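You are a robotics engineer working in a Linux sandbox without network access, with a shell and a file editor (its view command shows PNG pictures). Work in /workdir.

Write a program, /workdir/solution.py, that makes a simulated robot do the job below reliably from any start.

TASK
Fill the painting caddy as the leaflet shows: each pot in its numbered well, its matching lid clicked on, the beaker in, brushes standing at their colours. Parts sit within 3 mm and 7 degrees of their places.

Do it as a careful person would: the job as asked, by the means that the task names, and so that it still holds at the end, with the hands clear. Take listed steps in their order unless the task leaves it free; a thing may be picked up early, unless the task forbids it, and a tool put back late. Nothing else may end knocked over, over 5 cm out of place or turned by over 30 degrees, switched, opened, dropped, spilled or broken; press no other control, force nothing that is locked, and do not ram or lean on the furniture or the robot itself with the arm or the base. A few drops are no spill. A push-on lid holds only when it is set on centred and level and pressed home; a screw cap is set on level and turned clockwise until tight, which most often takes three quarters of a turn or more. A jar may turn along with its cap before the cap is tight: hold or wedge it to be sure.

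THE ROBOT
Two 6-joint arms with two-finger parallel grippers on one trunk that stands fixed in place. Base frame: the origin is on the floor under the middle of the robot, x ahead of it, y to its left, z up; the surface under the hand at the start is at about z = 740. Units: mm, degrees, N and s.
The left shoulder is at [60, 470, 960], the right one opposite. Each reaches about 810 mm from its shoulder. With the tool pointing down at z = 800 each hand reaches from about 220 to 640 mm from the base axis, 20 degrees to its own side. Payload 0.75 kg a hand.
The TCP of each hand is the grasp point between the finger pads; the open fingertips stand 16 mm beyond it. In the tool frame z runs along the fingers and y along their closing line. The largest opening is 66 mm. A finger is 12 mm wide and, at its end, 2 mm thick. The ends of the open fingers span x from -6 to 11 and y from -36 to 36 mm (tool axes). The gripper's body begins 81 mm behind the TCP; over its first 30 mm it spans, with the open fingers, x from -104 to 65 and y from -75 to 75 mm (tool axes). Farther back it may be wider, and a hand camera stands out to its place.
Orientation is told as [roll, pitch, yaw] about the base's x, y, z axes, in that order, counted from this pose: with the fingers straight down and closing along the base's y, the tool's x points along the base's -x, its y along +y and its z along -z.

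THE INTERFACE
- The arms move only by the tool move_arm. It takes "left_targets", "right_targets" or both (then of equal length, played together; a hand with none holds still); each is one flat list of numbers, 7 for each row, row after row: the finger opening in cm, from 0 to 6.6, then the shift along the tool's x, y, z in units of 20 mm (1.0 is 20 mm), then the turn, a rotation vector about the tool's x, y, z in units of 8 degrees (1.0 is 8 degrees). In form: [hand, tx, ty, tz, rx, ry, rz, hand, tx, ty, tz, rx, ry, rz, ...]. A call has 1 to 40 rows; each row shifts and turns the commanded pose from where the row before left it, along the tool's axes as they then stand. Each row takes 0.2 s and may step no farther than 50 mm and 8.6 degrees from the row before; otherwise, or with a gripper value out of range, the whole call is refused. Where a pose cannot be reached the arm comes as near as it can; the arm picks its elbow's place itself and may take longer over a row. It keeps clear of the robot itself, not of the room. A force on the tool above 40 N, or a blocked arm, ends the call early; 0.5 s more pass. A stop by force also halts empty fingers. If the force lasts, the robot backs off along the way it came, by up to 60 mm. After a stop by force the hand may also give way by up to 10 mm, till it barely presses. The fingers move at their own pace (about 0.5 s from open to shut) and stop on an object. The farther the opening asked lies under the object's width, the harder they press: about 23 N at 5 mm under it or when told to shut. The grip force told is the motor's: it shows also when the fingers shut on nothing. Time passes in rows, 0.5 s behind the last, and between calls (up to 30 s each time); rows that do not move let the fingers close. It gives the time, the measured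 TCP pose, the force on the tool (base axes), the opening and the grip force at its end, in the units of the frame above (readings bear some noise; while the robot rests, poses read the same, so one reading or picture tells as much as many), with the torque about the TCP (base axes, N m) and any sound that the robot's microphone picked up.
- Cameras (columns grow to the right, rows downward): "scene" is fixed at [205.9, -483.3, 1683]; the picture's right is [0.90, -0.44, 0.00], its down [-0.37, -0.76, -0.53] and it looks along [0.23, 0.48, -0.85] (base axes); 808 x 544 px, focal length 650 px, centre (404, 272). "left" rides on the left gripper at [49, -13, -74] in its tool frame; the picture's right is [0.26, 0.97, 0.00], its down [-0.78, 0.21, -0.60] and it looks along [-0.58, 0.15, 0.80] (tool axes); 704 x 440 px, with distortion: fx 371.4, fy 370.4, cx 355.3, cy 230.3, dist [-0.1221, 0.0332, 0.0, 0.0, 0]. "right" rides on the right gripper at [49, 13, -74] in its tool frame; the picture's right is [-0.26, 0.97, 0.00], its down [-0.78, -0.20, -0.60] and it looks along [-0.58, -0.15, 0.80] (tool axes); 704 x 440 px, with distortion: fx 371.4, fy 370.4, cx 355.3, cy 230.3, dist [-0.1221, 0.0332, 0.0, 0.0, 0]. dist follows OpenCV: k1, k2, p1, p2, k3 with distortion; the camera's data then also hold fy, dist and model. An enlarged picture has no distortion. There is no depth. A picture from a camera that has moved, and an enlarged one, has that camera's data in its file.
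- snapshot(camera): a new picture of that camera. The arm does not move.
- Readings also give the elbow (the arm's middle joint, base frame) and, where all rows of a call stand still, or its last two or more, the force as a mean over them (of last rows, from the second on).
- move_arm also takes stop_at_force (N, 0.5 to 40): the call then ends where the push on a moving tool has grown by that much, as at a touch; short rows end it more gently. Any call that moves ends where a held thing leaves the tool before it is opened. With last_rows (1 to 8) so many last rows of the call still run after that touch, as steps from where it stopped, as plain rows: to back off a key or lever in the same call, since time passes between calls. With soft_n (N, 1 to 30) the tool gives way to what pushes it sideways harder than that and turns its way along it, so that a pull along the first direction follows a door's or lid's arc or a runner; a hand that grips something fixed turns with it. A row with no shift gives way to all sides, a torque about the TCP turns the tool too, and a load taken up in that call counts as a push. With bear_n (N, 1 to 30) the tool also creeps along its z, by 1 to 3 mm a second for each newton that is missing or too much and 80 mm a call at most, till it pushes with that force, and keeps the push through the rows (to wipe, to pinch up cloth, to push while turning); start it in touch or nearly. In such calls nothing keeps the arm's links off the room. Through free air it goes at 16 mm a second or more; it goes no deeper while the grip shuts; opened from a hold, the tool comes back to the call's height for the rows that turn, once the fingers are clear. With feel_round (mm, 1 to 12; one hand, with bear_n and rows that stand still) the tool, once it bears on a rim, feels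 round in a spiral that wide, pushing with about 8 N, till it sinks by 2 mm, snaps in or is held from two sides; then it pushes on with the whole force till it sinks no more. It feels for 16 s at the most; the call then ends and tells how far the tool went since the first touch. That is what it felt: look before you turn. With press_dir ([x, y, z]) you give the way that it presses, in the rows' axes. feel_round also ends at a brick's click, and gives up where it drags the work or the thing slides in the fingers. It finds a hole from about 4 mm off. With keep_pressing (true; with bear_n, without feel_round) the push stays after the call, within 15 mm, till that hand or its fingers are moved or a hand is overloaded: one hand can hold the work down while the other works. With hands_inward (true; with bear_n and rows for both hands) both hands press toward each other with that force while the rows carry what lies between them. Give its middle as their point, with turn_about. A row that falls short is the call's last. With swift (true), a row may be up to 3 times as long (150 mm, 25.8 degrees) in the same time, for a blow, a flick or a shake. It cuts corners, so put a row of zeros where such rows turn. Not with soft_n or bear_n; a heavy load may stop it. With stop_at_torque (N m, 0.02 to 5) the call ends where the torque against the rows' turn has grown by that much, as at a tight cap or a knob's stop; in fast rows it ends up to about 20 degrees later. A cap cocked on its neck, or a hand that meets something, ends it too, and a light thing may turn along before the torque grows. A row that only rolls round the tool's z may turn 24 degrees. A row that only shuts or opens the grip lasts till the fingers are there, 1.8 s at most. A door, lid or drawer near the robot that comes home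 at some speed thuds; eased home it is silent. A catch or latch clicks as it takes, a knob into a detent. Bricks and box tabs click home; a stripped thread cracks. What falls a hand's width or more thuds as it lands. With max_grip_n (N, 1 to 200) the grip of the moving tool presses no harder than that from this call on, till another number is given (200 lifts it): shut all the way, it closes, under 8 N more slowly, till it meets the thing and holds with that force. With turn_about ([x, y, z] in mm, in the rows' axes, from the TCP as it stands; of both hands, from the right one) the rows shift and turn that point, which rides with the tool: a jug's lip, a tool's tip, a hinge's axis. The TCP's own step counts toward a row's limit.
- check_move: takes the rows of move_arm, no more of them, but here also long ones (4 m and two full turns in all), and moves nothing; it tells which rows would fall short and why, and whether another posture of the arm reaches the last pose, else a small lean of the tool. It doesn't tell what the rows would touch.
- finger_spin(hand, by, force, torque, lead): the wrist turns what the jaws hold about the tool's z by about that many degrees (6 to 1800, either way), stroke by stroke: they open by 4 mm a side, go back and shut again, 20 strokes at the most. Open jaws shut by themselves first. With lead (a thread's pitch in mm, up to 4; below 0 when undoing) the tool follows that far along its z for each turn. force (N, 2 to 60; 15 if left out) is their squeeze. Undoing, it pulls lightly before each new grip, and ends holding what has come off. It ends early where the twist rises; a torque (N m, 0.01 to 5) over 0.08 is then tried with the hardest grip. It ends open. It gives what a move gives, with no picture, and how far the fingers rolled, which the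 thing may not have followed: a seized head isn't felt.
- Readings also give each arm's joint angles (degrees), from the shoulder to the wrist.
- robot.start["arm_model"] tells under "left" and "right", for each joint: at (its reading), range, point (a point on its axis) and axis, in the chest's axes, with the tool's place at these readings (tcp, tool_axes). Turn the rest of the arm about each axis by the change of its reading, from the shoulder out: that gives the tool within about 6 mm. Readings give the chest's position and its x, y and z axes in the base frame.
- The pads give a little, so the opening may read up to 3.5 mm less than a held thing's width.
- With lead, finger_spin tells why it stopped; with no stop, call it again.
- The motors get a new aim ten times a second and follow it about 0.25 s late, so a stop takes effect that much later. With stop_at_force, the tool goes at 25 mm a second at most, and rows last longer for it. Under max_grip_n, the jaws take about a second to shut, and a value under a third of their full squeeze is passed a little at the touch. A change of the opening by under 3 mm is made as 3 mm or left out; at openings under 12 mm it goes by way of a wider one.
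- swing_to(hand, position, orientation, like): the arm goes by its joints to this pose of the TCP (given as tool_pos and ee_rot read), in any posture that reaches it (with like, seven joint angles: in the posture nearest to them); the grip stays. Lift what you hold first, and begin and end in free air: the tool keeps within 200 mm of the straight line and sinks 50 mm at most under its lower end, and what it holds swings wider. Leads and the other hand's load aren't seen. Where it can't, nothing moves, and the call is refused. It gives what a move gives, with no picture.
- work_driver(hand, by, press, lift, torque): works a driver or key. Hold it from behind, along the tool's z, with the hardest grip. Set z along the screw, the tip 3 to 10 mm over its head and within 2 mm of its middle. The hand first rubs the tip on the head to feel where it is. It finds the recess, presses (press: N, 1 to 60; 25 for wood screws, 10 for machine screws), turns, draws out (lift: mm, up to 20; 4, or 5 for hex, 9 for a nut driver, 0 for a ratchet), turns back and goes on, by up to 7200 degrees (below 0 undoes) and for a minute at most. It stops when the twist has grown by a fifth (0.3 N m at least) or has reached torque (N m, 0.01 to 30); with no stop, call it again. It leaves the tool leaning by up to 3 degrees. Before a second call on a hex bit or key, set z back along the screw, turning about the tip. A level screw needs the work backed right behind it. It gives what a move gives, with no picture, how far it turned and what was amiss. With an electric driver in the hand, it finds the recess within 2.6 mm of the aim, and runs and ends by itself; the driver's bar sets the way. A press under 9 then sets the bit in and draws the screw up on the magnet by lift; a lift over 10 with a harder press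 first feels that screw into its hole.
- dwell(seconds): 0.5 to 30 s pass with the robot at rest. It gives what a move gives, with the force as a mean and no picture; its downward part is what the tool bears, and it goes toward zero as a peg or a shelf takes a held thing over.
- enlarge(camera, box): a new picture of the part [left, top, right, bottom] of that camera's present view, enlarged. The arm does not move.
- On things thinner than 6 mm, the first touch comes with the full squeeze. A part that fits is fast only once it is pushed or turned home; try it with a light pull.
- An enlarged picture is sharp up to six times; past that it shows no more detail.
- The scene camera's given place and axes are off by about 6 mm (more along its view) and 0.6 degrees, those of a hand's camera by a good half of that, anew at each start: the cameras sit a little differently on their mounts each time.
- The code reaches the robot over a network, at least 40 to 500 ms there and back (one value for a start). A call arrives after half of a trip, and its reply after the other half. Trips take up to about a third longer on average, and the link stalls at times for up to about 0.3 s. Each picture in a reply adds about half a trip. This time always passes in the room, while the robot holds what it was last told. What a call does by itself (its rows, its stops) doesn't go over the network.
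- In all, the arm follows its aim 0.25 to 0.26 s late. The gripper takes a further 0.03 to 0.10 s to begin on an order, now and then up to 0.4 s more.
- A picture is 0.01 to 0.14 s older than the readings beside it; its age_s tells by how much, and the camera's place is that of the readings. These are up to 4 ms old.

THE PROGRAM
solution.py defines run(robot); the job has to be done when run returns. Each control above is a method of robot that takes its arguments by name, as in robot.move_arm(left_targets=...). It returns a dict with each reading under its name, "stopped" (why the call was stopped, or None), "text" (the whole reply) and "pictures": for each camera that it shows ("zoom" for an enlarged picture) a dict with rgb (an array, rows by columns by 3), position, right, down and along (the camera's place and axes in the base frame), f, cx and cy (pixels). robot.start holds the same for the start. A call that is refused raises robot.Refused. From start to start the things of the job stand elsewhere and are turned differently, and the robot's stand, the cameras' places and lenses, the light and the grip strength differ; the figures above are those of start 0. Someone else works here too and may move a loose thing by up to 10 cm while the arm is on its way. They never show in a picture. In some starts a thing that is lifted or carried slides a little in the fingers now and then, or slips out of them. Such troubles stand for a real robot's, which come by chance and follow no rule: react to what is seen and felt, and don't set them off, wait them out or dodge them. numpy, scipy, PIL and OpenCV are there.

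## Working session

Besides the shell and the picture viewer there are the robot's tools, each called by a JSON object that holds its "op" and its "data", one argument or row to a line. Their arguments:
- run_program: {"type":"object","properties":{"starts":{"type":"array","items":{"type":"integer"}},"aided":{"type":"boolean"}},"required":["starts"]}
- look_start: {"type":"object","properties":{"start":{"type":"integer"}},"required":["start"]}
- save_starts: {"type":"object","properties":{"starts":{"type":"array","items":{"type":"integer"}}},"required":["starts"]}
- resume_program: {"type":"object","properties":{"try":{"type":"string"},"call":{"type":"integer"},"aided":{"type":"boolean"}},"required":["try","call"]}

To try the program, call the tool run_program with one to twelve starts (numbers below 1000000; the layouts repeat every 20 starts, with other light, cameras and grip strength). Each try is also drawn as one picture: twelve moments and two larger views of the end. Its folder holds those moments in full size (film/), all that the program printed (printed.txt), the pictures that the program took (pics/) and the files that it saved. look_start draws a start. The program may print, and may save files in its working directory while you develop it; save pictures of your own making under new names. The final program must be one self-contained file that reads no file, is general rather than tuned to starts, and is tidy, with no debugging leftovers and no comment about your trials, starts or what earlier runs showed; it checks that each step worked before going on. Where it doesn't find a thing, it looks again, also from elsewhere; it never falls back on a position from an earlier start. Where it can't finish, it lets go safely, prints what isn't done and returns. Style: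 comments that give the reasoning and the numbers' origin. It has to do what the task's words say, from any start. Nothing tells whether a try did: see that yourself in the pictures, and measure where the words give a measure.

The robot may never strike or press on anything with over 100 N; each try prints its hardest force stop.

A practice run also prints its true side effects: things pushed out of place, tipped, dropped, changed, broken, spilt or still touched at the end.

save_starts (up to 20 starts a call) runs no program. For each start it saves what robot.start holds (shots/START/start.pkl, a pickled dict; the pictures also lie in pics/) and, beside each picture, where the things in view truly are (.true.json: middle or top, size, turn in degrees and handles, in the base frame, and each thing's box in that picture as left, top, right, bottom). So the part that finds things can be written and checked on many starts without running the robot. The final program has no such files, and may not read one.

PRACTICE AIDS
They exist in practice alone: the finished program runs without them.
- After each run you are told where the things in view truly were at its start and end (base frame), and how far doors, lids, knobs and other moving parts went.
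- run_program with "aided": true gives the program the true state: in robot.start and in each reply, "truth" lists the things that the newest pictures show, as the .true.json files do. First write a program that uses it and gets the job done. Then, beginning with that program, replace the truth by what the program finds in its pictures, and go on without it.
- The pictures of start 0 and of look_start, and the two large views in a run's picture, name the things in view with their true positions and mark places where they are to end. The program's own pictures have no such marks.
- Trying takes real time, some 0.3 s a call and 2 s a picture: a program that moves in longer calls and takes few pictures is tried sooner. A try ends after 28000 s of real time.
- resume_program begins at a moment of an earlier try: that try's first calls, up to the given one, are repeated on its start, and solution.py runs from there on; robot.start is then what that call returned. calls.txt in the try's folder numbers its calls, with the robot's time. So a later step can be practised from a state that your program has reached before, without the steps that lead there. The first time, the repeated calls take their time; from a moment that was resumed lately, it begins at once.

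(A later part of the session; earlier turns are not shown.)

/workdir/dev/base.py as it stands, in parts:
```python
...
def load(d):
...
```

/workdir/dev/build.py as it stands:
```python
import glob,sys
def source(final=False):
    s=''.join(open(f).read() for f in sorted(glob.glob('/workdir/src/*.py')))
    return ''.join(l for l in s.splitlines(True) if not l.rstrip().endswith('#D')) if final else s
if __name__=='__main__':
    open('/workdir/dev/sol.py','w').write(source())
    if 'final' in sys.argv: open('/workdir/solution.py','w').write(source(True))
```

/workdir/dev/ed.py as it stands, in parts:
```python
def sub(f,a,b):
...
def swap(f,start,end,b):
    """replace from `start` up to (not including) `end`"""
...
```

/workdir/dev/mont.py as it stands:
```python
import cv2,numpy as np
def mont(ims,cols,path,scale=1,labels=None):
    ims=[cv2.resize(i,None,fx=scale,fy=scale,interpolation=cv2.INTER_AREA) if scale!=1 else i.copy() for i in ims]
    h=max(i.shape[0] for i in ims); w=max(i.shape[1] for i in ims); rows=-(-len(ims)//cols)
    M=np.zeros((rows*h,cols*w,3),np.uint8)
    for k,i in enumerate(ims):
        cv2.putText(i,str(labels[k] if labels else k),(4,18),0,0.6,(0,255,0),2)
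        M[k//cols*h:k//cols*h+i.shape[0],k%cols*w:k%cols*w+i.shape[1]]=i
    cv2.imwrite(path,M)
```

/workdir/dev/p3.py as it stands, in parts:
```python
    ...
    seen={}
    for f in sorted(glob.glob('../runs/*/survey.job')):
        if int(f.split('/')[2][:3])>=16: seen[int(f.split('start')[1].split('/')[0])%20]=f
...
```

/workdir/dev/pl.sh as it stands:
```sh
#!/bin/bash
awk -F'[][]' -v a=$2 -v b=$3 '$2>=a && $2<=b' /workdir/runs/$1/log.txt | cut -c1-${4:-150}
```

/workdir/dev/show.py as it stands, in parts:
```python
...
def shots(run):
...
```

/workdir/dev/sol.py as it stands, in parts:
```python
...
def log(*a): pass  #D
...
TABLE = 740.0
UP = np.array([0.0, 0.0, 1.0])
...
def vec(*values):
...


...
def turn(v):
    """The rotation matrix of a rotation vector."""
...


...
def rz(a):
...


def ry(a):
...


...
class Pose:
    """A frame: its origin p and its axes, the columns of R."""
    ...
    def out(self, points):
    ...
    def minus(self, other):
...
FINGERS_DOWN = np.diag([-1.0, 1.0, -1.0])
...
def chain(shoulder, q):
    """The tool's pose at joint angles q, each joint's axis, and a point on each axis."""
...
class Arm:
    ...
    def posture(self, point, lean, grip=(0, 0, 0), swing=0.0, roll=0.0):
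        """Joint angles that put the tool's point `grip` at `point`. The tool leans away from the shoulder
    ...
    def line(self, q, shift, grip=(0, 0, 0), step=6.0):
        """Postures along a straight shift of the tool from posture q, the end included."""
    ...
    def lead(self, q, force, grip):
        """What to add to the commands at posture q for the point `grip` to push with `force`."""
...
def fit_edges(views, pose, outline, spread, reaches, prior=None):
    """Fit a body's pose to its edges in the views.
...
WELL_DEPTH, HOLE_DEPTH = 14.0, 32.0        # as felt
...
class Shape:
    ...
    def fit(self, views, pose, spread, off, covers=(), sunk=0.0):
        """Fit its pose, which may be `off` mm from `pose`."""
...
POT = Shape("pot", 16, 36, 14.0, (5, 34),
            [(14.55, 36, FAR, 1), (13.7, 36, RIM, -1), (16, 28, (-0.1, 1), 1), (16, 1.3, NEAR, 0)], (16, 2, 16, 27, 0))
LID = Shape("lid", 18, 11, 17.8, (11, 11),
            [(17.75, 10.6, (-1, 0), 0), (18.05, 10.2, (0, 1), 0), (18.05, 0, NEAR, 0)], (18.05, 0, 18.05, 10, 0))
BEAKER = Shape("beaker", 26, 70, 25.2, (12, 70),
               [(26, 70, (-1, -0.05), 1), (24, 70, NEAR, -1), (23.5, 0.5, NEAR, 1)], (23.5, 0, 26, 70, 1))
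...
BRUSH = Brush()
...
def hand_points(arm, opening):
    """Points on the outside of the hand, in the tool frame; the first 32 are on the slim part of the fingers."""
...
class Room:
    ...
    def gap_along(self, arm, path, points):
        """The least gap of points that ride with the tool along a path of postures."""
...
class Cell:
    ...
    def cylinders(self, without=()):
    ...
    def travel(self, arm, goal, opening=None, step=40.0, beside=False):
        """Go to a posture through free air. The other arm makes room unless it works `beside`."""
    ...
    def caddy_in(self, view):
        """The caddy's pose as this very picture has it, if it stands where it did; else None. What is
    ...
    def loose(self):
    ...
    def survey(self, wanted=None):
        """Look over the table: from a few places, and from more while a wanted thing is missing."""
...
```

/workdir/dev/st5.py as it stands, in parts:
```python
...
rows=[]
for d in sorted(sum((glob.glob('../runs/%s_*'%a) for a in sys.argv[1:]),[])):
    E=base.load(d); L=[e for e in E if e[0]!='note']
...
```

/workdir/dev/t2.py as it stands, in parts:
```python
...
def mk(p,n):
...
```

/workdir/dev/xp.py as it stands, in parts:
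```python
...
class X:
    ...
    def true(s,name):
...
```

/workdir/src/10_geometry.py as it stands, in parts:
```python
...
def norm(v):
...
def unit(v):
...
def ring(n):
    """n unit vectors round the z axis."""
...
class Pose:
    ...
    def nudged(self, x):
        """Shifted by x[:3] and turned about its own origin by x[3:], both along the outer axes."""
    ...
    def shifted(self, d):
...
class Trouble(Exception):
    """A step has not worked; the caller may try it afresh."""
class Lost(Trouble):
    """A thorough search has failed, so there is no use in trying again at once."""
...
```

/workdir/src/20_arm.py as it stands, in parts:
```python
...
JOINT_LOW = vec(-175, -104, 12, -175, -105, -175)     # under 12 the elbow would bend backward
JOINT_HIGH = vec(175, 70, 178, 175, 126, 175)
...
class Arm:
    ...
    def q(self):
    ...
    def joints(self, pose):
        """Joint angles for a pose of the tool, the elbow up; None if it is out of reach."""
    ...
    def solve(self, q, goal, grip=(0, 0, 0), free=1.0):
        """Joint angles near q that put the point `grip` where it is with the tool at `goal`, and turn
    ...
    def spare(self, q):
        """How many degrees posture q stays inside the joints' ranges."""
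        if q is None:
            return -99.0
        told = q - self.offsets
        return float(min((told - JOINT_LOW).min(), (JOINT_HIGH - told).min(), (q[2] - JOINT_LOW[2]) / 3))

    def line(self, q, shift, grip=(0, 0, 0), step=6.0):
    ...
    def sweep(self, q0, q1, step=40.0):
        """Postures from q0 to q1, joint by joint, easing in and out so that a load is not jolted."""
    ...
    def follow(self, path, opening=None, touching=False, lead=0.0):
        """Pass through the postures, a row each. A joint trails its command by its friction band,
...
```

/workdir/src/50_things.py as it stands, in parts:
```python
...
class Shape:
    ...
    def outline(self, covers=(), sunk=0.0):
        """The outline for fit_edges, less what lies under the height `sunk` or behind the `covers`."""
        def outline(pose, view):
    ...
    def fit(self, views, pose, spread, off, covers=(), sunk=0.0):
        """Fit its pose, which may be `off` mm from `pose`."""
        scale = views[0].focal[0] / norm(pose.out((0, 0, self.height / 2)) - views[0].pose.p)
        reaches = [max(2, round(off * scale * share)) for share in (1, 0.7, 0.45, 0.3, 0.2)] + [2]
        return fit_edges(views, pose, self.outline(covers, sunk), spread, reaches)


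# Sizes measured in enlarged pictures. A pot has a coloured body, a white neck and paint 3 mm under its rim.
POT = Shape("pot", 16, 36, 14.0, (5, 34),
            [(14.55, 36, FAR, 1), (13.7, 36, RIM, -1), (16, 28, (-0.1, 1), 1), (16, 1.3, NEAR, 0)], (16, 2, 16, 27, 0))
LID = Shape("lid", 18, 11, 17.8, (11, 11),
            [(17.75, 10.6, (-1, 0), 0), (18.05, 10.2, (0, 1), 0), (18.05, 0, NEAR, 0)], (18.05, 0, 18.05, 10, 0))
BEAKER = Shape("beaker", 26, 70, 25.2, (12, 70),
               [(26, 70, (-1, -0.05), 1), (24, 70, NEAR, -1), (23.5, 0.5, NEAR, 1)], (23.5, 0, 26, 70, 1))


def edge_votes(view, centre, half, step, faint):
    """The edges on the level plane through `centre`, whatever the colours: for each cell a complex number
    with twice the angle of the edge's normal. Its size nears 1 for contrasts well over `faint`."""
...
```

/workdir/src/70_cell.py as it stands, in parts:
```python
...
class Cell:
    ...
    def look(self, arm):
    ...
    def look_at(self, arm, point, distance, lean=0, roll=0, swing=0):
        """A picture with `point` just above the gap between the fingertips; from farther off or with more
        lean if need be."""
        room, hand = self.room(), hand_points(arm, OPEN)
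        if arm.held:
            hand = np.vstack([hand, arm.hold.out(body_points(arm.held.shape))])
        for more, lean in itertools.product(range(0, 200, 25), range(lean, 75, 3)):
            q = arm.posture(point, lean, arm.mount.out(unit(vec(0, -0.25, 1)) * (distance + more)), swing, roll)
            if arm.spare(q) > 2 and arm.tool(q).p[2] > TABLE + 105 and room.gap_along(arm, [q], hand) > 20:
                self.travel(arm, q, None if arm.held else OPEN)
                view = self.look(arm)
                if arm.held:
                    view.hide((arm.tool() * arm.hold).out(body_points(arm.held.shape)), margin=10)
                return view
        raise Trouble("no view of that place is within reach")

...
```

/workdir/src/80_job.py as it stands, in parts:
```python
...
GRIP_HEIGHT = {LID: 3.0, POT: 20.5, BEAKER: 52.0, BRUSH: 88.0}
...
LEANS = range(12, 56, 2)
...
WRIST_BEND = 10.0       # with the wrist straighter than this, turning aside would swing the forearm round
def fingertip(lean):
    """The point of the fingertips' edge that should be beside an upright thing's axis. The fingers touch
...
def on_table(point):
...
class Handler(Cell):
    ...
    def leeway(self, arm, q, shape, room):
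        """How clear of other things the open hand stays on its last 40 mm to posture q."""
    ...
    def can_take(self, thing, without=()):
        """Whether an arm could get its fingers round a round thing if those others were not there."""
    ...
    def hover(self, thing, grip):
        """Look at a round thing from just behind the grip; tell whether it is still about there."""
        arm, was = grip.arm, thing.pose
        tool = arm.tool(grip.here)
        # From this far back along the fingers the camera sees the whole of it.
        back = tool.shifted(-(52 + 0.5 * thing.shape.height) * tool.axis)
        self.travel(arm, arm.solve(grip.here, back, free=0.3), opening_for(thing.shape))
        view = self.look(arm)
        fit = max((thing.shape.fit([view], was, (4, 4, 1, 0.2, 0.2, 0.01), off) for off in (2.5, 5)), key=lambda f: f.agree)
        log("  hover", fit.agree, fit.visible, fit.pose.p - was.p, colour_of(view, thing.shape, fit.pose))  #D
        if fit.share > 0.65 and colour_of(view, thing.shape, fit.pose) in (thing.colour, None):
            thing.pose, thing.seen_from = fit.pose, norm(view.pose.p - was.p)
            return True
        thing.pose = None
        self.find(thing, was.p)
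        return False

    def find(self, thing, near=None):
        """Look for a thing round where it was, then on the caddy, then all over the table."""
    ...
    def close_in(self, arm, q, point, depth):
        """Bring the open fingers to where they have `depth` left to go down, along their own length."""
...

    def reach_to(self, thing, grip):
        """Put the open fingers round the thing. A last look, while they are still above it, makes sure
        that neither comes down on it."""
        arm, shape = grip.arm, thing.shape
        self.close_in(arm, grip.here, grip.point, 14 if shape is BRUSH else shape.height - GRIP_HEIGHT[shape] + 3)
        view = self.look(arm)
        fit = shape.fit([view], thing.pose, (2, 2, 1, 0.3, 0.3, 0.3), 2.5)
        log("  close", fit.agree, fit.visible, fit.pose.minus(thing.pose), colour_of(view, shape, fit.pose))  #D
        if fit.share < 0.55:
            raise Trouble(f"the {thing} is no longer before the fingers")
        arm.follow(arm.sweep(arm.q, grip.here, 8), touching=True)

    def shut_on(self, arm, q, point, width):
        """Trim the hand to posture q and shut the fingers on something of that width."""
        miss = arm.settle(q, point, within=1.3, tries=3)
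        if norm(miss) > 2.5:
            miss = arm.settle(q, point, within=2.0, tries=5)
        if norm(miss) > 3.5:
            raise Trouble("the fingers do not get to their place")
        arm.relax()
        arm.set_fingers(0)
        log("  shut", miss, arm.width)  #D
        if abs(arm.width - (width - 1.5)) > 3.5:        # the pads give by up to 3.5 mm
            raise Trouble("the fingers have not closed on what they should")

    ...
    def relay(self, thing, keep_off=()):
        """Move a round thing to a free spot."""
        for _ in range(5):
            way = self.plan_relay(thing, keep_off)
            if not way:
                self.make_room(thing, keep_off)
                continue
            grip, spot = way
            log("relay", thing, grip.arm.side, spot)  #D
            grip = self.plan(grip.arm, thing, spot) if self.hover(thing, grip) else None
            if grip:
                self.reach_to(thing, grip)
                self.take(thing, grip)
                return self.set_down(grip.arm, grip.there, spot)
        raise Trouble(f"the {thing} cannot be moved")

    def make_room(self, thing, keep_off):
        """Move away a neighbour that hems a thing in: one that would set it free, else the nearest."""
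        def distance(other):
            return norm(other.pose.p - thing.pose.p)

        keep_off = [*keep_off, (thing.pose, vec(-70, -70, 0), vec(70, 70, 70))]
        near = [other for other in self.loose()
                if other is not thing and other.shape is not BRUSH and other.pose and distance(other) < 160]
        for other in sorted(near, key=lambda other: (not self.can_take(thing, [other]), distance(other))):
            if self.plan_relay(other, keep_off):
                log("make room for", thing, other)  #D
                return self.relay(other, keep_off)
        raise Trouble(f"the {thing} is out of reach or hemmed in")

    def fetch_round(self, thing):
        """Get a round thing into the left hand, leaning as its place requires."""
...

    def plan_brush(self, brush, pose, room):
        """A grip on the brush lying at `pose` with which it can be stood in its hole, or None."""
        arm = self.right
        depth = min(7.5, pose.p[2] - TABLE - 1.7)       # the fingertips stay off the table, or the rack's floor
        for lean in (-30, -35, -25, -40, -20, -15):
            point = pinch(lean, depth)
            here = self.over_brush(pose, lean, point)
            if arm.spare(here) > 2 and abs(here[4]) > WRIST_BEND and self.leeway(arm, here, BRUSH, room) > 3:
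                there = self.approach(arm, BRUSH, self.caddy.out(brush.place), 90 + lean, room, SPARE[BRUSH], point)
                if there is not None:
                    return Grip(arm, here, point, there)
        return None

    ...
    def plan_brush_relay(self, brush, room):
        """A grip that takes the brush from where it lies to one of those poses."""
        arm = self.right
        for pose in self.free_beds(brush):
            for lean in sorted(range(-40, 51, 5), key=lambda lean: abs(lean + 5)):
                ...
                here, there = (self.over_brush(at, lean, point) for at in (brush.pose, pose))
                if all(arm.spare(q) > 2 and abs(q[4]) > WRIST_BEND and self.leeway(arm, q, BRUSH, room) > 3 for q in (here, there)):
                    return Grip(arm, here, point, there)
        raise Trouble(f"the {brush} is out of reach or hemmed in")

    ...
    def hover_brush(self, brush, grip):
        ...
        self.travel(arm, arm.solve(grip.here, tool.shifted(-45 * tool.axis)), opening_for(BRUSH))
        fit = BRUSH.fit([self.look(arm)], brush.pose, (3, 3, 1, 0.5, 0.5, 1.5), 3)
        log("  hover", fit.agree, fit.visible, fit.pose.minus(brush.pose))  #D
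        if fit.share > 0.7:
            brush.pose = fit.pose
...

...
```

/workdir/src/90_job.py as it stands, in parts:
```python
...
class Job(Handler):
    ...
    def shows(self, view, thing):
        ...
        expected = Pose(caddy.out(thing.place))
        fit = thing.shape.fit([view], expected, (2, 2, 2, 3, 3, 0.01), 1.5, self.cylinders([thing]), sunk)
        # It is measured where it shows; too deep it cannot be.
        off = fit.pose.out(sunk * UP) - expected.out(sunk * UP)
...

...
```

```bash
cd /workdir/dev; cat > t20.py <<'E'
import base,sys,numpy as np,sol
from sol import *
np.set_printoptions(precision=2,suppress=True,linewidth=220)
L=[e for e in base.load('../runs/'+sys.argv[1]) if e[0]!='note']; side=sys.argv[4] if len(sys.argv)>4 else 'left'
sign=1 if side=='right' else -1; sh=vec(60,-470*sign,960)
for i in range(int(sys.argv[2]),int(sys.argv[3])+1):
    n,k,r=L[i]
    if n!='move_arm': continue
    told=np.array(r[side+'_joint angles'],float)[[0,1,3,4,5,6]]; told[[0,3,5]]*=sign
    roll,pitch,yaw=r[side+'_ee_rot']; pose=Pose(r[side+'_tool_pos'],rz(yaw)@ry(pitch)@turn((roll,0,0))@FINGERS_DOWN)
    print(i,told,pose.minus(chain(sh,told)[0]),r[side+'_elbow'],r[side+'_moment'],[l for l in r['text'].splitlines() if 'allow' in l])
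E
python3 t20.py 023_start1078 120 146 | cut -c1-260; grep -B1 -A3 "^\[[0-9]*\] \[" ../runs/023_start1078/log.txt | head -8 | cut -c1-250
```

```text
121 [-29.3  53.8  59.6 -19.9  40.   25.6] [-0.87 -0.29  0.11  0.01  0.07 -0.02] [302.1, 334.1, 1089.0] [0.13, 0.12, 0.01] ["left joints allow a turn about the tool's z of: [150.0, -200.0]"]
122 [-29.3  53.8  59.9 -20.5  40.   26. ] [-0.09 -0.25  0.81 -0.03 -0.07 -0.01] [302.1, 334.1, 1089.0] [0.06, 0.09, 0.02] ["left joints allow a turn about the tool's z of: [150.0, -200.0]"]
123 [-28.2  43.2  70.1 -21.2  40.3  27.2] [-0.09  0.58  0.09  0.01  0.04 -0.01] [279.0, 351.9, 1137.9] [0.02, -0.11, 0.05] ["left joints allow a turn about the tool's z of: [140.0, -200.0]"]
125 [-38.7   0.5 150.6  -0.7  -4.5  -5.9] [-0.53  0.88 -0.51  0.01  0.06  0.1 ] [109.1, 431.1, 1259.0] [0.07, 0.12, 0.01] ["left joints allow a turn about the tool's z of: [190.0, -180.0]"]
127 [-38.2  11.7 146.8  -3.7 -11.8  -3. ] [-0.31 -0.07 -0.13 -0.01  0.02 -0.12] [154.2, 396.2, 1241.8] [0.11, 0.11, -0.01] ["left joints allow a turn about the tool's z of: [180.0, -170.0]"]
129 [-38.2  11.7 146.7  -4.1 -11.8  -2.8] [-0.49  0.58 -0.31 -0.04  0.03  0.12] [154.2, 396.2, 1241.8] [0.02, 0.04, 0.02] ["left joints allow a turn about the tool's z of: [180.0, -170.0]"]
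130 [-38.2  11.7 146.7  -2.4 -11.5  -4.1] [-0.28  0.36  0.04 -0.06  0.04  0.06] [154.2, 396.2, 1241.8] [-0.05, -0.09, 0.0] ["left joints allow a turn about the tool's z of: [180.0, -170.0]"]
131 [-38.9  -4.3 151.8  -4.   -0.9  -3.3] [-0.29  0.43 -0.11 -0.05  0.03  0.04] [88.8, 447.1, 1264.0] [-0.14, -0.04, 0.11] ["left joints allow a turn about the tool's z of: [290.0, -280.0]"]
132 [-37.4   0.2 151.1  -0.   -4.3  -6.2] [-0.25  0.54 -0.06 -0.07  0.02  0.07] [108.1, 433.0, 1260.1] [0.05, 0.15, -0.02] ["left joints allow a turn about the tool's z of: [190.0, -180.0]"]
134 [-42.3 -10.  117.8  -4.3  74.9  -2.3] [-0.38  0.22  0.31 -0.08 -0.07 -0.02] [65.0, 466.1, 1266.1] [-0.1, -0.01, -0.03] ["left joints allow a turn about the tool's z of: [170.0, -170.0]"]
136 [-34.6  -0.3 150.   -0.3  -2.6  -5.9] [-0.9   0.28 -0.42  0.03  0.08  0.02] [107.8, 437.1, 1260.1] [0.06, 0.12, 0.01] ["left joints allow a turn about the tool's z of: [180.0, -190.0]"]
138 [-35.2  -0.4 149.6  -5.9  -0.3  -0.2] [-0.49  0.19 -0.02 -0.09 -0.06  0.05] [107.2, 437.1, 1260.0] [-0.08, -0.06, 0.04] ["left joints allow a turn about the tool's z of: [240.0, -310.0]"]
139 [-38.7  -9.7 116.9  -3.9  74.9  -3.5] [-0.16  0.2  -0.07 -0.04 -0.04  0.09] [66.1, 465.0, 1265.9] [-0.09, -0.06, -0.05] ["left joints allow a turn about the tool's z of: [170.0, -170.0]"]
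141 [-38.2   0.6 150.7  -1.   -5.   -5.3] [-0.29  0.52 -0.17 -0.08  0.03  0.09] [108.9, 431.1, 1259.0] [0.12, 0.11, 0.02] ["left joints allow a turn about the tool's z of: [190.0, -180.0]"]
143 [-38.3  11.3 146.5  -3.5 -11.4  -3. ] [-0.13  0.51  0.3  -0.06 -0.06  0.07] [151.9, 396.9, 1243.0] [0.09, 0.11, -0.04] ["left joints allow a turn about the tool's z of: [180.0, -170.0]"]
145 [-38.2  11.3 146.4  -2.8 -11.5  -3.5] [-0.76  0.58 -0.4   0.02  0.01  0.  ] [152.0, 397.0, 1242.0] [0.0, -0.07, 0.02] ["left joints allow a turn about the tool's z of: [180.0, -170.0]"]
146 [-38.2  11.3 146.4  -2.3 -11.3  -4.2] [-0.49  0.72 -0.32 -0.05  0.03  0.02] [152.0, 398.2, 1242.9] [0.1, 0.08, 0.0] ["left joints allow a turn about the tool's z of: [180.0, -170.0]"]
[27] caddy 368 378 [-0.31 -0.31 -0.47 -0.03  0.03  0.07]
[27] [ -1.66   0.53  -0.58   4.01  -2.62   2.96   1.61   4.62   3.63   0.01  -0.07  -0.05  -0.29   0.07  -0.33   0.83  -2.18   0.87  -2.76   0.22  -3.51  -0.54  -0.42  -0.17 564.22  83.62 740.   -86.6 ]
[29]   caddy_in 307 312 [ 0.29  0.54  0.47  0.02 -0.1   0.02]
[29] dots ['teal', 'white', 'orange'] [array([182.57,   0.61, 137.86], dtype=float32), array([ 30.85,   0.05, 213.6 ], dtype=float32), array([ 23.64,   0.78, 194.21], dtype=float32)]
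[32]   seen green pot [432.85 346.71 740.14] 62 68 362 
```

```bash
cd /workdir/dev; cat t2.py show.py | head -80; ./pl.sh 023_start1078 700 740 170; grep -h "check.*brush" ../runs/017*/log.txt ../runs/023*/log.txt | awk '{print $5/$6}' | sort -n | awk '{a[NR]=$1} END{print NR; for(i=1;i<=20;i++) printf "%.2f ", a[int(i*NR/20)]; print ""}'
```

```text
from sol import *
import base,show,glob,pickle,time
np.set_printoptions(precision=2,suppress=True,linewidth=200)
def mk(p,n):
    p=dict(p); p['rgb']=base.img(p)[...,::-1]; v=View(p,n['eye']); v.hide_fingers(n['mount'],n['width']); return v
if __name__=='__main__':
  out=[]
  for d in sorted(glob.glob('../runs/008_*')):
    run=d.split('/')[-1]; last=base.load(d)[-1][1]; T=last['T']; C=last['final']; c=T['painting caddy']; P=Pose((*c['centre'][:2],740),rz(c['yaw']))
    W={n:C.out(P.into(t['centre'])) for n,t in T.items()}; t0=time.time()
    for k,(t,p,n) in enumerate(show.shots(run)):
        if t in('cal','leaflet') and k not in(4,9): continue
        v=mk(p,n)
        for sh in(POT,LID,BEAKER):
            for sc,top in circles(v,vec(560,(330 if n['side']=='left' else -200),740+sh.height),330,sh.mouth)[:20]:
                if (abs(C.into(top)[:2])<(165,80)).all(): continue
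                f=sh.fit(v,Pose(top-sh.height*UP),(4,4,1,.2,.2,.01),2.5)
                near=min(W,key=lambda m:norm((W[m]-f.pose.p)[:2])); e=(f.pose.p-W[near])[:2]
                out.append(dict(run=run,k=k,tag=t,shape=sh.name,score=sc,agree=f.agree,vis=f.visible,near=near,e=e,p=f.pose.p,dist=norm(top-v.pose.p),elev=math.degrees(math.asin(unit(v.pose.p-top)[2])),
                    col=sh.colours(v,f.pose,*sh.patch),px=v.project(top),neck=sh.colours(v,f.pose,sh.radius-1,sh.height-4,(.15,1)),tab=np.median(v.rgb[v.hidden==0],0)))
    print(run,len(out),time.time()-t0)
  pickle.dump(out,open('../tmp/det.pkl','wb'))
import sys,base,cv2,re
from mont import mont
def shots(run):
    L=base.load('/workdir/runs/'+run); out=[]
    for i,(n,k,r) in enumerate(L):
        if n in('snapshot','enlarge'):
            note=L[i+1][1] if i+1<len(L) and L[i+1][0]=='note' else {}
            out.append((note.get('tag',''),list(r['pictures'].values())[0],note))
    return out
if __name__=='__main__':
    S=[s for s in shots(sys.argv[1]) if re.search(sys.argv[2],s[0])]
    if len(sys.argv)>5: S=eval('S['+sys.argv[5]+']')
    mont([cv2.resize(base.img(s[1]),(704,int(704*base.img(s[1]).shape[0]/base.img(s[1]).shape[1])),interpolation=cv2.INTER_AREA) for s in S],int(sys.argv[3]),'/workdir/tmp/m.png',float(sys.argv[4]),[s[0] for s in S])
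[700]   shut [0.54 0.42 0.99] 11.1
[703]   hold 35 41 0 0 [-0.33 -1.   -1.11  0.9  -0.44  0.  ] 11.4
[706]   caddy_in 144 176 [ 0.37 -0.71 -0.47 -0.13  0.08  0.19]
[708]   caddy_in 131 150 [-1.06 -0.46 -0.41 -0.   -0.13  0.02]
[708]   brush 128 147 [ 0.09 -4.73  0.71 -1.25  0.29 -0.  ] 0
[716]   ready [ 0.36 -0.06 -1.  ]
[717]   pushed 1 [-0.75 -1.67 -2.33] [-11.3  -6.2   4.6] 11.4 False
[718]   pushed 3 [ 0.18 -2.01  0.04] [-7.4 -4.8  7.3] 11.4 False
[724]   caddy_in 25 129 [ 0.19  0.42 -0.36 -0.02  0.06  0.3 ]
[726]   caddy_in 129 135 [-0.18 -0.32 -0.79  0.04  0.02  0.09]
[726]   check teal brush 24 79 [-0.6  -1.3   0.41 -0.23  0.97 -0.  ] teal
[728]   caddy_in 163 167 [-1.71 -0.34  0.15  0.16 -0.15  0.33]
[728]   check teal brush 39 78 [ 0.37 -1.21  0.23 -0.87 -0.3   0.  ] teal
[728] TROUBLE the teal brush is not in its place
[731] ===== teal brush
[733]   caddy_in 121 127 [-0.05 -1.28 -0.35 -0.02  0.13  0.34]
[733]   check teal brush 36 79 [ 0.54 -1.55 -0.15  0.13  0.17  0.  ] teal
[735]   caddy_in 128 135 [-0.34 -0.22 -0.74  0.01  0.02  0.09]
[735]   check teal brush 27 79 [-0.51 -1.76  0.82  0.44  1.84 -0.  ] teal
[737]   caddy_in 135 138 [-0.41 -0.47 -0.58  0.03 -0.07  0.13]
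[737]   check teal brush 57 79 [ 1.92 -0.81 -0.8   1.11  1.28 -0.  ] teal
[737] DUMP teal_brush
[737] ===== white brush
[740]   seen white brush [ 489.89 -409.27  757.31] 105 112 197 [ 0.96 -1.88  0.19]
3
0.00 0.00 0.00 0.00 0.00 0.00 0.85 0.85 0.85 0.85 0.85 0.85 0.85 0.85 0.85 0.85 0.85 0.85 0.85 0.90 awk: cmd. line:1: (FILENAME=- FNR=4) fatal: division by zero attempted
```

```bash
cd /workdir/dev; cat > t21.py <<'E'
from t2 import *
import re,sys
from mont import mont
# brush checks: refit with several schemes
rows=[];ims=[];LL=[]
for d in sorted(sum((glob.glob('../runs/%s_*'%a) for a in sys.argv[1:]),[])):
    run=d.split('/')[-1]; S={int(t.split()[0]):(p,n) for t,p,n in show.shots(run) if t}
    job=pickle.load(open(d+'/survey.job','rb'))[1]
    g={s.name:s for s in(POT,LID,BEAKER,BRUSH)}
    for t in job.things: t.shape=g[t.shape.name]
    for l in open(d+'/log.txt'):
        m=re.match(r'\[(\d+)\]   check (\w+) brush (\d+) (\d+)',l)
        if not m: continue
        p,n=S[int(m[1])]; v=mk(p,n); job.caddy=n['caddy']
        k=[b.colour for b in job.brushes].index(m[2]); b=job.brushes[k]
        for t in job.things: t.placed=t.shape is not BRUSH or job.brushes.index(t)<=k or int(m[1])>max(S)-12; t.pose=None
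        c=job.caddy_in(v)
        if not c: continue
        e=Pose(c.out(b.place)); out=[]
        for off in(1.5,2.5,4):
            f=BRUSH.fit([v],e,(2,2,2,3,3,.01),off,job.cylinders([b]),HOLE_DEPTH+1); out.append(f.share)
        best=max((BRUSH.fit([v],e.nudged(vec(0,0,0,*t)),(2,2,2,3,3,.01),1.5,job.cylinders([b]),HOLE_DEPTH+1) for t in [(0,0,0),*1.3*ring(6)]),key=lambda f:f.agree)
        rows.append(out+[best.share])
        if min(rows[-1])<.62: print(run,m[1],m[2],m[3],m[4],np.array(rows[-1]),best.pose.out(33*UP)-e.out(33*UP),best.pose.minus(e)[3:5])
R=np.array(rows); print(len(R)); print(np.percentile(R,(0,2,5,10,25,50),axis=0))
E
python3 t21.py 017 023
```

```text
017_start2006 675 teal 0 0 [0. 0. 0. 0.] [0. 0. 0.] [0. 0.]
017_start2006 675 white 0 0 [0. 0. 0. 0.] [0. 0. 0.] [0. 0.]
017_start2006 675 orange 0 0 [0. 0. 0. 0.] [0. 0. 0.] [0. 0.]
017_start2007 750 teal 0 0 [0. 0. 0. 0.] [0. 0. 0.] [0. 0.]
017_start2007 750 white 0 0 [0. 0. 0. 0.] [0. 0. 0.] [0. 0.]
017_start2007 750 orange 0 0 [0. 0. 0. 0.] [0. 0. 0.] [0. 0.]
017_start2008 678 teal 0 0 [0. 0. 0. 0.] [0. 0. 0.] [0. 0.]
017_start2008 678 white 0 0 [0. 0. 0. 0.] [0. 0. 0.] [0. 0.]
017_start2008 678 orange 0 0 [0. 0. 0. 0.] [0. 0. 0.] [0. 0.]
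017_start2009 754 teal 0 6 [0. 0. 0. 0.] [0. 0. 0.] [0. 0.]
017_start2009 756 white 0 0 [0. 0. 0. 0.] [0. 0. 0.] [0. 0.]
017_start2009 756 orange 0 0 [0. 0. 0. 0.] [0. 0. 0.] [0. 0.]
017_start2010 731 teal 0 0 [0. 0. 0. 0.] [0. 0. 0.] [0. 0.]
017_start2010 731 white 0 0 [0. 0. 0. 0.] [0. 0. 0.] [0. 0.]
017_start2010 731 orange 0 0 [0. 0. 0. 0.] [0. 0. 0.] [0. 0.]
017_start2011 667 orange 0 0 [0. 0. 0. 0.] [0. 0. 0.] [0. 0.]
017_start2012 656 teal 0 0 [0. 0. 0. 0.] [0. 0. 0.] [0. 0.]
017_start2012 656 white 0 0 [0. 0. 0. 0.] [0. 0. 0.] [0. 0.]
017_start2012 656 orange 0 0 [0. 0. 0. 0.] [0. 0. 0.] [0. 0.]
017_start2013 775 teal 0 0 [0. 0. 0. 0.] [0. 0. 0.] [0. 0.]
017_start2013 775 white 0 0 [0. 0. 0. 0.] [0. 0. 0.] [0. 0.]
017_start2013 775 orange 0 0 [0. 0. 0. 0.] [0. 0. 0.] [0. 0.]
017_start2014 679 teal 0 0 [0. 0. 0. 0.] [0. 0. 0.] [0. 0.]
017_start2014 679 white 0 0 [0. 0. 0. 0.] [0. 0. 0.] [0. 0.]
017_start2014 679 orange 0 0 [0. 0. 0. 0.] [0. 0. 0.] [0. 0.]
017_start2015 711 teal 0 0 [0. 0. 0. 0.] [0. 0. 0.] [0. 0.]
017_start2015 711 white 0 0 [0. 0. 0. 0.] [0. 0. 0.] [0. 0.]
017_start2015 711 orange 0 0 [0. 0. 0. 0.] [0. 0. 0.] [0. 0.]
017_start2016 680 teal 0 0 [0. 0. 0. 0.] [0. 0. 0.] [0. 0.]
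017_start2016 680 white 0 0 [0. 0. 0. 0.] [0. 0. 0.] [0. 0.]
017_start2016 680 orange 0 0 [0. 0. 0. 0.] [0. 0. 0.] [0. 0.]
017_start2017 634 white 31 72 [0.38 0.49 0.96 0.91] [-0.85 -0.12  0.19] [ 0.88 -1.45]
017_start2017 636 white 32 79 [0.41 0.35 0.95 0.95] [-1.13  0.22 -0.06] [-0.63 -2.52]
017_start2017 674 teal 0 0 [0. 0. 0. 0.] [0. 0. 0.] [0. 0.]
017_start2017 674 white 0 0 [0. 0. 0. 0.] [0. 0. 0.] [0. 0.]
017_start2017 674 orange 0 0 [0. 0. 0. 0.] [0. 0. 0.] [0. 0.]
023_start1000 723 teal 0 0 [0. 0. 0. 0.] [0. 0. 0.] [0. 0.]
023_start1000 723 white 0 0 [0. 0. 0. 0.] [0. 0. 0.] [0. 0.]
023_start1000 723 orange 0 0 [0. 0. 0. 0.] [0. 0. 0.] [0. 0.]
023_start1015 654 white 0 0 [0. 0. 0. 0.] [0. 0. 0.] [0. 0.]
023_start1015 654 orange 0 0 [0. 0. 0. 0.] [0. 0. 0.] [0. 0.]
023_start1038 869 teal 0 0 [0. 0. 0. 0.] [0. 0. 0.] [0. 0.]
023_start1038 869 white 0 0 [0. 0. 0. 0.] [0. 0. 0.] [0. 0.]
023_start1038 869 orange 0 0 [0. 0. 0. 0.] [0. 0. 0.] [0. 0.]
023_start1038 935 teal 0 0 [0. 0. 0. 0.] [0. 0. 0.] [0. 0.]
023_start1038 935 white 0 0 [0. 0. 0. 0.] [0. 0. 0.] [0. 0.]
023_start1038 935 orange 0 0 [0. 0. 0. 0.] [0. 0. 0.] [0. 0.]
023_start1040 681 teal 0 0 [0. 0. 0. 0.] [0. 0. 0.] [0. 0.]
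023_start1040 681 white 0 0 [0. 0. 0. 0.] [0. 0. 0.] [0. 0.]
023_start1040 681 orange 0 0 [0. 0. 0. 0.] [0. 0. 0.] [0. 0.]
023_start1040 683 orange 0 1 [0. 0. 0. 0.] [0. 0. 0.] [0. 0.]
023_start1044 637 teal 0 0 [0. 0. 0. 0.] [0. 0. 0.] [0. 0.]
023_start1044 637 white 0 0 [0. 0. 0. 0.] [0. 0. 0.] [0. 0.]
023_start1044 637 orange 0 0 [0. 0. 0. 0.] [0. 0. 0.] [0. 0.]
023_start1051 714 white 0 0 [0. 0. 0. 0.] [0. 0. 0.] [0. 0.]
023_start1051 714 orange 0 0 [0. 0. 0. 0.] [0. 0. 0.] [0. 0.]
023_start1059 676 teal 0 0 [0. 0. 0. 0.] [0. 0. 0.] [0. 0.]
023_start1059 676 white 0 0 [0. 0. 0. 0.] [0. 0. 0.] [0. 0.]
023_start1059 676 orange 0 0 [0. 0. 0. 0.] [0. 0. 0.] [0. 0.]
023_start1065 728 teal 0 0 [0. 0. 0. 0.] [0. 0. 0.] [0. 0.]
023_start1065 728 white 0 0 [0. 0. 0. 0.] [0. 0. 0.] [0. 0.]
023_start1065 728 orange 0 0 [0. 0. 0. 0.] [0. 0. 0.] [0. 0.]
023_start1065 730 orange 0 0 [0. 0. 0. 0.] [0. 0. 0.] [0. 0.]
023_start1077 654 white 0 0 [0. 0. 0. 0.] [0. 0. 0.] [0. 0.]
023_start1077 654 orange 0 0 [0. 0. 0. 0.] [0. 0. 0.] [0. 0.]
023_start1077 687 white 0 0 [0. 0. 0. 0.] [0. 0. 0.] [0. 0.]
023_start1077 687 orange 0 0 [0. 0. 0. 0.] [0. 0. 0.] [0. 0.]
023_start1078 726 teal 24 79 [0.3  0.3  0.84 0.91] [ 0.88 -2.48 -1.45] [ 1.74 -1.04]
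023_start1078 728 teal 39 78 [0.53 0.75 0.7  0.76] [ 1.06 -0.85 -1.14] [ 0.46 -0.86]
023_start1078 733 teal 36 79 [0.48 0.67 0.9  0.95] [ 1.07 -0.74 -2.4 ] [ 0.45 -2.39]
023_start1078 735 teal 27 79 [0.35 0.32 0.9  0.96] [ 0.07 -1.31 -2.14] [-0.01 -1.98]
023_start1078 828 white 0 0 [0. 0. 0. 0.] [0. 0. 0.] [0. 0.]
023_start1078 828 orange 0 0 [0. 0. 0. 0.] [0. 0. 0.] [0. 0.]
023_start1079 742 teal 0 0 [0. 0. 0. 0.] [0. 0. 0.] [0. 0.]
023_start1079 742 white 0 0 [0. 0. 0. 0.] [0. 0. 0.] [0. 0.]
023_start1079 742 orange 0 0 [0. 0. 0. 0.] [0. 0. 0.] [0. 0.]
023_start2018 722 teal 0 0 [0. 0. 0. 0.] [0. 0. 0.] [0. 0.]
023_start2018 722 white 0 0 [0. 0. 0. 0.] [0. 0. 0.] [0. 0.]
023_start2018 722 orange 0 0 [0. 0. 0. 0.] [0. 0. 0.] [0. 0.]
246
[[0.   0.   0.   0.  ]
 [0.   0.   0.   0.  ]
 [0.   0.   0.   0.  ]
 [0.   0.   0.   0.  ]
 [0.   0.   0.   0.  ]
 [0.84 0.86 0.89 0.91]]/workdir/dev/t21.py:8: DeprecationWarning: Pickle, copy, and deepcopy support will be removed from itertools in Python 3.14.
  job=pickle.load(open(d+'/survey.job','rb'))[1]
```

```bash
cd /workdir/dev; cat p3.py | head -60; cat > e.py <<'E'
from ed import *
sub('50_things.py','''        return fit_edges(views, pose, self.outline(covers, sunk), spread, reaches)
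''','''        return fit_edges(views, pose, self.outline(covers, sunk), spread, reaches)

    def search(self, view, pose, spread):
        """Fit it where it may be 10 mm to any side of `pose`. The readings can be that far off with the
        wrist nearly straight. Along a brush the edges tell little, so there the search goes only across."""
        best = None
        for shift in (vec(0, 0, 0), *4 * ring(6), *8 * ring(12)):
            fit = self.fit([view], pose.shifted(shift - (shift @ pose.axis) * pose.axis), spread, 2.5)
            if not best or fit.agree > best.agree:
                best = fit
            if best.share > 0.8:
                break
        return best
''')
sub('80_job.py','''        fit = max((thing.shape.fit([view], was, (4, 4, 1, 0.2, 0.2, 0.01), off) for off in (2.5, 5)), key=lambda f: f.agree)
''','''        fit = thing.shape.search(view, was, (4, 4, 1, 0.2, 0.2, 0.01))
''')
swap('80_job.py','''    def reach_to(self''','''    def shut_on(''','''    def reach_to(self, thing, grip):
        """Put the open fingers round the thing. A last look, while they are still above it, makes sure
        that neither comes down on it."""
        arm, shape = grip.arm, thing.shape
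        for _ in range(3):
            self.close_in(arm, grip.here, grip.point, 14 if shape is BRUSH else shape.height - GRIP_HEIGHT[shape] + 3)
            fit = shape.search(self.look(arm), thing.pose, (2, 2, 1, 0.3, 0.3, 0.3))
            log("  close", fit.agree, fit.visible, fit.pose.minus(thing.pose))  #D
            if fit.share < 0.55:
                break
            aside = (fit.pose.p - thing.pose.p) * (1, 1, 0)
            if norm(aside) < 2:
                return arm.follow(arm.sweep(arm.q, grip.here, 8), touching=True)
            thing.pose = thing.pose.shifted(aside)
            grip.here = arm.solve(grip.here, arm.tool(grip.here).shifted(aside), grip.point, free=0.3)
        raise Trouble(f"the {thing} is no longer before the fingers")

''')
sub('80_job.py','''        fit = BRUSH.fit([self.look(arm)], brush.pose, (3, 3, 1, 0.5, 0.5, 1.5), 3)
''','''        fit = BRUSH.search(self.look(arm), brush.pose, (3, 3, 1, 0.5, 0.5, 1.5))
''')
sub('80_job.py','''    def plan_brush(self, brush, pose, room):''','''    def suits_brush(self, q, room):
        """Whether the hand can come to posture q from 45 mm back along its fingers."""
        arm = self.right
        if arm.spare(q) < 2 or abs(q[4]) < WRIST_BEND:
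            return False
        tool = arm.tool(q)
        return arm.spare(arm.joints(tool.shifted(-45 * tool.axis))) > 2 and self.leeway(arm, q, BRUSH, room) > 3

    def plan_brush(self, brush, pose, room):''')
sub('80_job.py','''            if arm.spare(here) > 2 and abs(here[4]) > WRIST_BEND and self.leeway(arm, here, BRUSH, room) > 3:
''','''            if self.suits_brush(here, room):
''')
sub('80_job.py','''                if all(arm.spare(q) > 2 and abs(q[4]) > WRIST_BEND and self.leeway(arm, q, BRUSH, room) > 3 for q in (here, there)):
''','''                if self.suits_brush(here, room) and self.suits_brush(there, room):
''')
sub('20_arm.py','''        return float(min((told - JOINT_LOW).min(), (JOINT_HIGH - told).min(), (q[2] - JOINT_LOW[2]) / 3))
''','''        bend = min(q[2], told[2]) - JOINT_LOW[2]        # near the straight elbow a degree gives little reach
        return float(min((told - JOINT_LOW).min(), (JOINT_HIGH - told).min(), bend / 3))
''')
sub('70_cell.py','''            if arm.spare(q) > 2 and arm.tool(q).p[2] > TABLE + 105''','''            if arm.spare(q) > 3.5 and arm.tool(q).p[2] > TABLE + 105''')
sub('90_job.py','''        fit = thing.shape.fit([view], expected, (2, 2, 2, 3, 3, 0.01), 1.5, self.cylinders([thing]), sunk)
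''','''        play = 4 if thing.shape is BRUSH else 1.5       # a brush leans in its hole by up to 2.5 degrees
        fit = thing.shape.fit([view], expected, (2, 2, 2, 3, 3, 0.01), play, self.cylinders([thing]), sunk)
''')
E
cat ed.py; python3 e.py; python3 build.py
```

```text
"""offline planner test on surveyed layouts, with noise and optional moved things"""
from sol import *
import sol,dbg,glob,pickle,sys,time
np.set_printoptions(precision=0,suppress=True,linewidth=220)
def lean(arm,q): return round(angle_between(arm.tool(q).axis,-UP))
def simulate(path,seed,moves):
    rng=np.random.default_rng(seed); J=dbg.restore(path,None); out=[]
    J.survey_views=None
    if isinstance(J.rack,list): J.rack=dict(zip(J.brushes,J.rack))
    for t in J.things:
        if t.pose: t.pose=t.pose.shifted(np.r_[rng.normal(0,1,2),0])
    J.hover=lambda t,g:True; J.reach_to=lambda t,g:None; cur=[]
    J.take=lambda t,g:cur.append(t)
    def set_down(arm,q,spot): cur[-1].pose=Pose(spot)
    J.set_down=set_down
    sol.log=lambda *a: out.append(' '.join(map(str,a))) if a[0].startswith('make') else None
    try:
        if J.overreach(J.caddy)>7:
            p=J.plan_tow(J.caddy)
            if p: J.clear_way(p); J.caddy=p[-1]
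    except Trouble as e: out.append('FAIL tow %s'%e)
    moved=set(rng.choice(17,moves,replace=False))
    for k,t in enumerate(J.things):
        if t.pose:
            if k in moved:
                for _ in range(100):
                    p=t.pose.p+rng.uniform(30,100)*rz(rng.uniform(0,360))[:,0]
                    if J.room([t]).gap(p+body_points(t.shape),table=False)>10 and 310<p[0]<740 and min(norm((p-a.shoulder)[:2]) for a in J.arms)<740: t.pose=Pose(p); break
            try:
                if t.shape is BRUSH:
                    room=J.room([t],rack=False); J.plan_brush(t,t.pose,room) or J.plan_brush_relay(t,room)
                else: J.fetch_round(t)
            except Trouble as e: out.append('FAIL(%s at %s: %s)'%(t,J.caddy.into(t.pose.p)[:2],e))
        else: out.append('unseen %s'%t)
        t.placed=True
    return out
if __name__=='__main__':
    seen={}
    for f in sorted(glob.glob('../runs/*/survey.job')):
        if int(f.split('/')[2][:3])>=16: seen[int(f.split('start')[1].split('/')[0])%20]=f
    for i,f in sorted(seen.items()):
        for seed in range(int(sys.argv[1])):
            t0=time.time(); print(i,seed,simulate(f,seed*100+i,int(sys.argv[2])),'%.0fs'%(time.time()-t0),flush=True)
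def sub(f,a,b):
    f='/workdir/src/'+f; s=open(f).read(); assert s.count(a)==1,(f,a,s.count(a)); open(f,'w').write(s.replace(a,b))
def swap(f,start,end,b):
    """replace from `start` up to (not including) `end`"""
    f='/workdir/src/'+f; s=open(f).read(); assert s.count(start)==1,(f,start,s.count(start)); i=s.index(start); j=s.index(end,i+1) if end else len(s); open(f,'w').write(s[:i]+b+s[j:])
```

```bash
cd /workdir/dev; ls ../shots | head -3; ls ../shots/1000 ../shots/1000/pics; python3 - <<'E'
import json,glob,numpy as np
mx={}
for s in range(1000,1020):
    f=glob.glob('../shots/%d/pics/*scene*.true.json'%s)[0]; T=json.load(open(f))
    T=T['things'] if isinstance(T,dict) and 'things' in T else T
    for t in (T if isinstance(T,list) else [dict(v,name=k) for k,v in T.items()]):
        n=t['name']; p=t.get('centre') or t.get('top') or t.get('middle')
        for k in('lid','pot','beaker','brush'):
            if k in n and 'rack' not in n:
                d=min(np.hypot(p[0]-60,p[1]-470),np.hypot(p[0]-60,p[1]+470)); mx.setdefault(k,[]).append((round(d),round(p[0]),round(p[1]))); break
for k,v in mx.items(): v.sort(); print(k,len(v),v[-8:],v[:3],'x',min(a[1] for a in v),max(a[1] for a in v),'y',min(a[2] for a in v),max(a[2] for a in v))
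E
```

```text
0
1
10
../shots/1000:
pics
start.pkl

../shots/1000/pics:
000_left.json
000_left.png
000_left.true.json
000_right.json
000_right.png
000_right.true.json
000_scene.json
000_scene.png
000_scene.true.json
pot 160 [(575, 632, 527), (576, 632, 538), (582, 641, 438), (586, 644, 426), (595, 585, 190), (595, 651, 404), (620, 679, 435), (685, 660, 140)] [(283, 343, 469), (292, 350, 501), (302, 360, 435)] x 332 679 y 140 570
beaker 20 [(655, 709, 383), (658, 704, 334), (680, 659, 148), (705, 735, 268), (710, 761, 356), (718, 767, 347), (726, 766, 301), (729, 768, 297)] [(557, 600, 332), (579, 618, 315), (580, 631, 369)] x 600 768 y 148 397
brush 60 [(598, 629, -287), (600, 651, -368), (615, 655, -314), (628, 658, -278), (631, 685, -381), (637, 683, -337), (645, 680, -292), (648, 678, -275)] [(363, 403, -351), (394, 454, -460), (399, 427, -314)] x 403 685 y -460 -265
lid 60 [(702, 674, -130), (704, 663, -106), (708, 655, -87), (716, 679, -111), (718, 679, -106), (718, 685, -116), (722, 690, -117), (722, 691, -120)] [(412, 391, -224), (451, 397, -170), (471, 352, -100)] x 328 691 y -304 18
```

```bash
cd /workdir/dev; cat > e.py <<'E'
from ed import *
sub('80_job.py','''            if not way:
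                self.make_room(thing, keep_off)
                continue
''','''            if not way:
                if self.can_take(thing, self.loose()):
                    self.make_room(thing, keep_off)
                else:
                    self.slide_nearer(thing)
                continue
''')
sub('80_job.py','''        raise Trouble(f"the {thing} is out of reach or hemmed in")

    def fetch_round(''','''        raise Lost(f"the {thing} is hemmed in")

    def slide_nearer(self, thing):
        """Slide a lid toward the shoulder with the shut fingertips on its top. They get there from up to
        20 mm farther off than they get round it."""
        arm = min(self.arms, key=lambda arm: norm(arm.shoulder - thing.pose.p))
        was, room, tip = thing.pose.p, self.room([thing]), fingertip(30)
        back = unit(on_table(arm.shoulder - was) - TABLE * UP)
        for short, lean in itertools.product((6, 9, 12, 15), LEANS) if thing.shape is LID else ():
            q = arm.posture(was + short * back + LID.height * UP, lean, tip)
            if arm.spare(q) > 0.7 and room.gap_along(arm, [q] + arm.line(q, 36 * back, tip, 12), hand_points(arm, 0)) > 3:
                log("slide", thing, short, lean, q)  #D
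                self.travel(arm, arm.line(q, 20 * UP + 10 * back, tip)[-1], 0)
                arm.follow(arm.sweep(arm.q, arm.line(q, 5 * UP, tip)[-1], 8))
                arm.follow([q] * 2 + arm.line(q, 36 * back, tip), touching=True, lead=arm.lead(q, -3 * UP, tip))
                arm.shift(20 * UP, tip)
                thing.pose = None
                return self.find(thing, was + 36 * back)
        raise Lost(f"the {thing} is out of reach")

    def fetch_round(''')
sub('80_job.py',"back = unit(on_table(arm.shoulder - was) - TABLE * UP)","back = unit((arm.shoulder - was) * (1, 1, 0))")
E
python3 e.py; python3 build.py; ./pl.sh 023_start1077 270 340 170; ls ../runs/023_start1077/*.job; cat e11.py 2>/dev/null; ls e*.py; cat ../solution.py
```

```text
[270] HEARD snap STOP None []
[270]   pushed 22 [-0.49  0.84 -0.41] [-3.   2.1 22. ] 35.3 True
[274]   caddy_in 22 22 [ 0.35  0.1   0.41 -0.06 -0.03  0.02]
[276]   caddy_in 36 36 [ 0.73 -0.03  0.17 -0.11 -0.03  0.05]
[276]   check yellow lid 69 73 [-0.19 -0.12  0.41 -0.02 -0.37 -0.  ] yellow
[276] DUMP yellow_lid
[276] ===== orange lid
[276] relay orange lid right [400.   0. 740.]
[279]   hover 28 74 [ 0.93 -0.32 -0.01] yellow
[281]   seen purple lid [ 669.24 -221.95  739.73] 73 73 315 [ 0.09  0.49 -0.18]
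[281]   seen green lid [ 609.88 -137.4   739.56] 70 70 293 [ 0.03  0.53 -0.11]
[281]   seen orange lid [ 735.74 -147.64  740.05] 71 73 354 
[281]   seen pink lid [ 602.33 -211.82  739.86] 64 69 286 [ 0.19  0.53 -0.22]
[281] make room for orange lid purple lid
[281] relay purple lid right [400.   0. 740.]
[283]   hover 73 73 [0.08 0.54 0.53] purple
[285]   close 67 71 [-0.17  0.    0.22  0.01 -0.02 -0.  ] purple
[289]   shut [0.67 0.49 0.19] 35.3
[292]   hold 52 52 0 0 [ 0.07 -0.06  0.37  0.1   0.12 -0.  ] 35.3
[294]   pushed 1.5 [0.46 0.2  0.11] [-6.5 -6.2  4.3] 35.3 False
[297] make room for orange lid green lid
[297] relay green lid right [340.   0. 740.]
[299]   hover 71 73 [ 0.14 -0.22  0.13] green
[301]   close 67 72 [-0.07 -0.08  0.61  0.03 -0.04 -0.  ] green
[307]   shut [0.4  0.05 1.07] 35.3
[310]   hold 50 52 0 0 [ 0.55  0.81  1.41  0.33 -0.13 -0.  ] 35.3
[312]   pushed 1.5 [ 0.16 -0.4   0.27] [-4.4 -8.7  4.9] 35.3 False
[315] make room for orange lid pink lid
[315] relay pink lid right [400.  60. 740.]
[317]   hover 71 73 [-0.21 -0.38  0.25] pink
[319]   close 71 73 [ 0.18 -0.07  0.27  0.01  0.03 -0.  ] pink
[322]   shut [-0.52 -0.16  0.92] 35.3
[325]   hold 53 54 0 0 [ 0.44  0.58  1.12  0.09 -0.03  0.  ] 35.3
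[327]   pushed 1.5 [-0.42  0.45  0.48] [ -7.6 -10.5   4.1] 35.3 False
[330] TROUBLE the orange lid is out of reach or hemmed in
[333] ===== orange lid
[333] TROUBLE the orange lid is out of reach or hemmed in
[336] ===== orange lid
[336] TROUBLE the orange lid is out of reach or hemmed in
[339] ===== orange lid
[339] TROUBLE the orange lid is out of reach or hemmed in
../runs/023_start1077/black_lid.job
../runs/023_start1077/black_pot.job
../runs/023_start1077/blue_lid.job
../runs/023_start1077/blue_pot.job
../runs/023_start1077/green_lid.job
../runs/023_start1077/green_pot.job
../runs/023_start1077/orange_brush.job
../runs/023_start1077/orange_lid.job
../runs/023_start1077/orange_pot.job
../runs/023_start1077/pink_lid.job
../runs/023_start1077/pink_pot.job
../runs/023_start1077/purple_lid.job
../runs/023_start1077/purple_pot.job
../runs/023_start1077/red_lid.job
../runs/023_start1077/red_pot.job
../runs/023_start1077/survey.job
../runs/023_start1077/teal_brush.job
../runs/023_start1077/white_beaker.job
../runs/023_start1077/white_brush.job
../runs/023_start1077/yellow_lid.job
../runs/023_start1077/yellow_pot.job
e.py
e1.py
e10.py
e2.py
e3.py
e4.py
e5.py
e6.py
e7.py
e8.py
e9.py
ed.py
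ends.py
import sys; sys.path.insert(0,'/workdir/dev')
from sol import *
import dbg,pickle
np.set_printoptions(precision=1,suppress=True,linewidth=200)
def run(robot):
    J=dbg.restore('/workdir/runs/023_start1078/red_pot.job',robot); arm=J.left; arm.read(robot.start); arm.command=arm.q_read-arm.droop(arm.q_read)[0]; arm.opening=66
    print(arm.offsets,arm.q_read,arm.q)
    c=vec(341,229.6,740)
    def snap(tag):
        v=View(robot.snapshot(camera='left')['pictures']['left'],arm.eye()); v.hide_fingers(arm.mount,arm.width)
        t=circles(v,c+36*UP,50,14)[0]; f=POT.fit([v],Pose(t-36*UP),(4,4,1,.2,.2,.01),2.5); print(tag,f.agree,f.pose.p-c,arm.q_read)
    snap('start'); q=arm.q.copy()
    for j in (0,3,5,4):
        for s in (1,-1,1):
            d=np.zeros(6); d[j]=8*s
            arm.follow(arm.sweep(arm.q,q+d)+arm.sweep(q+d,q)); snap('joint %d from %+d'%(j,s))
```

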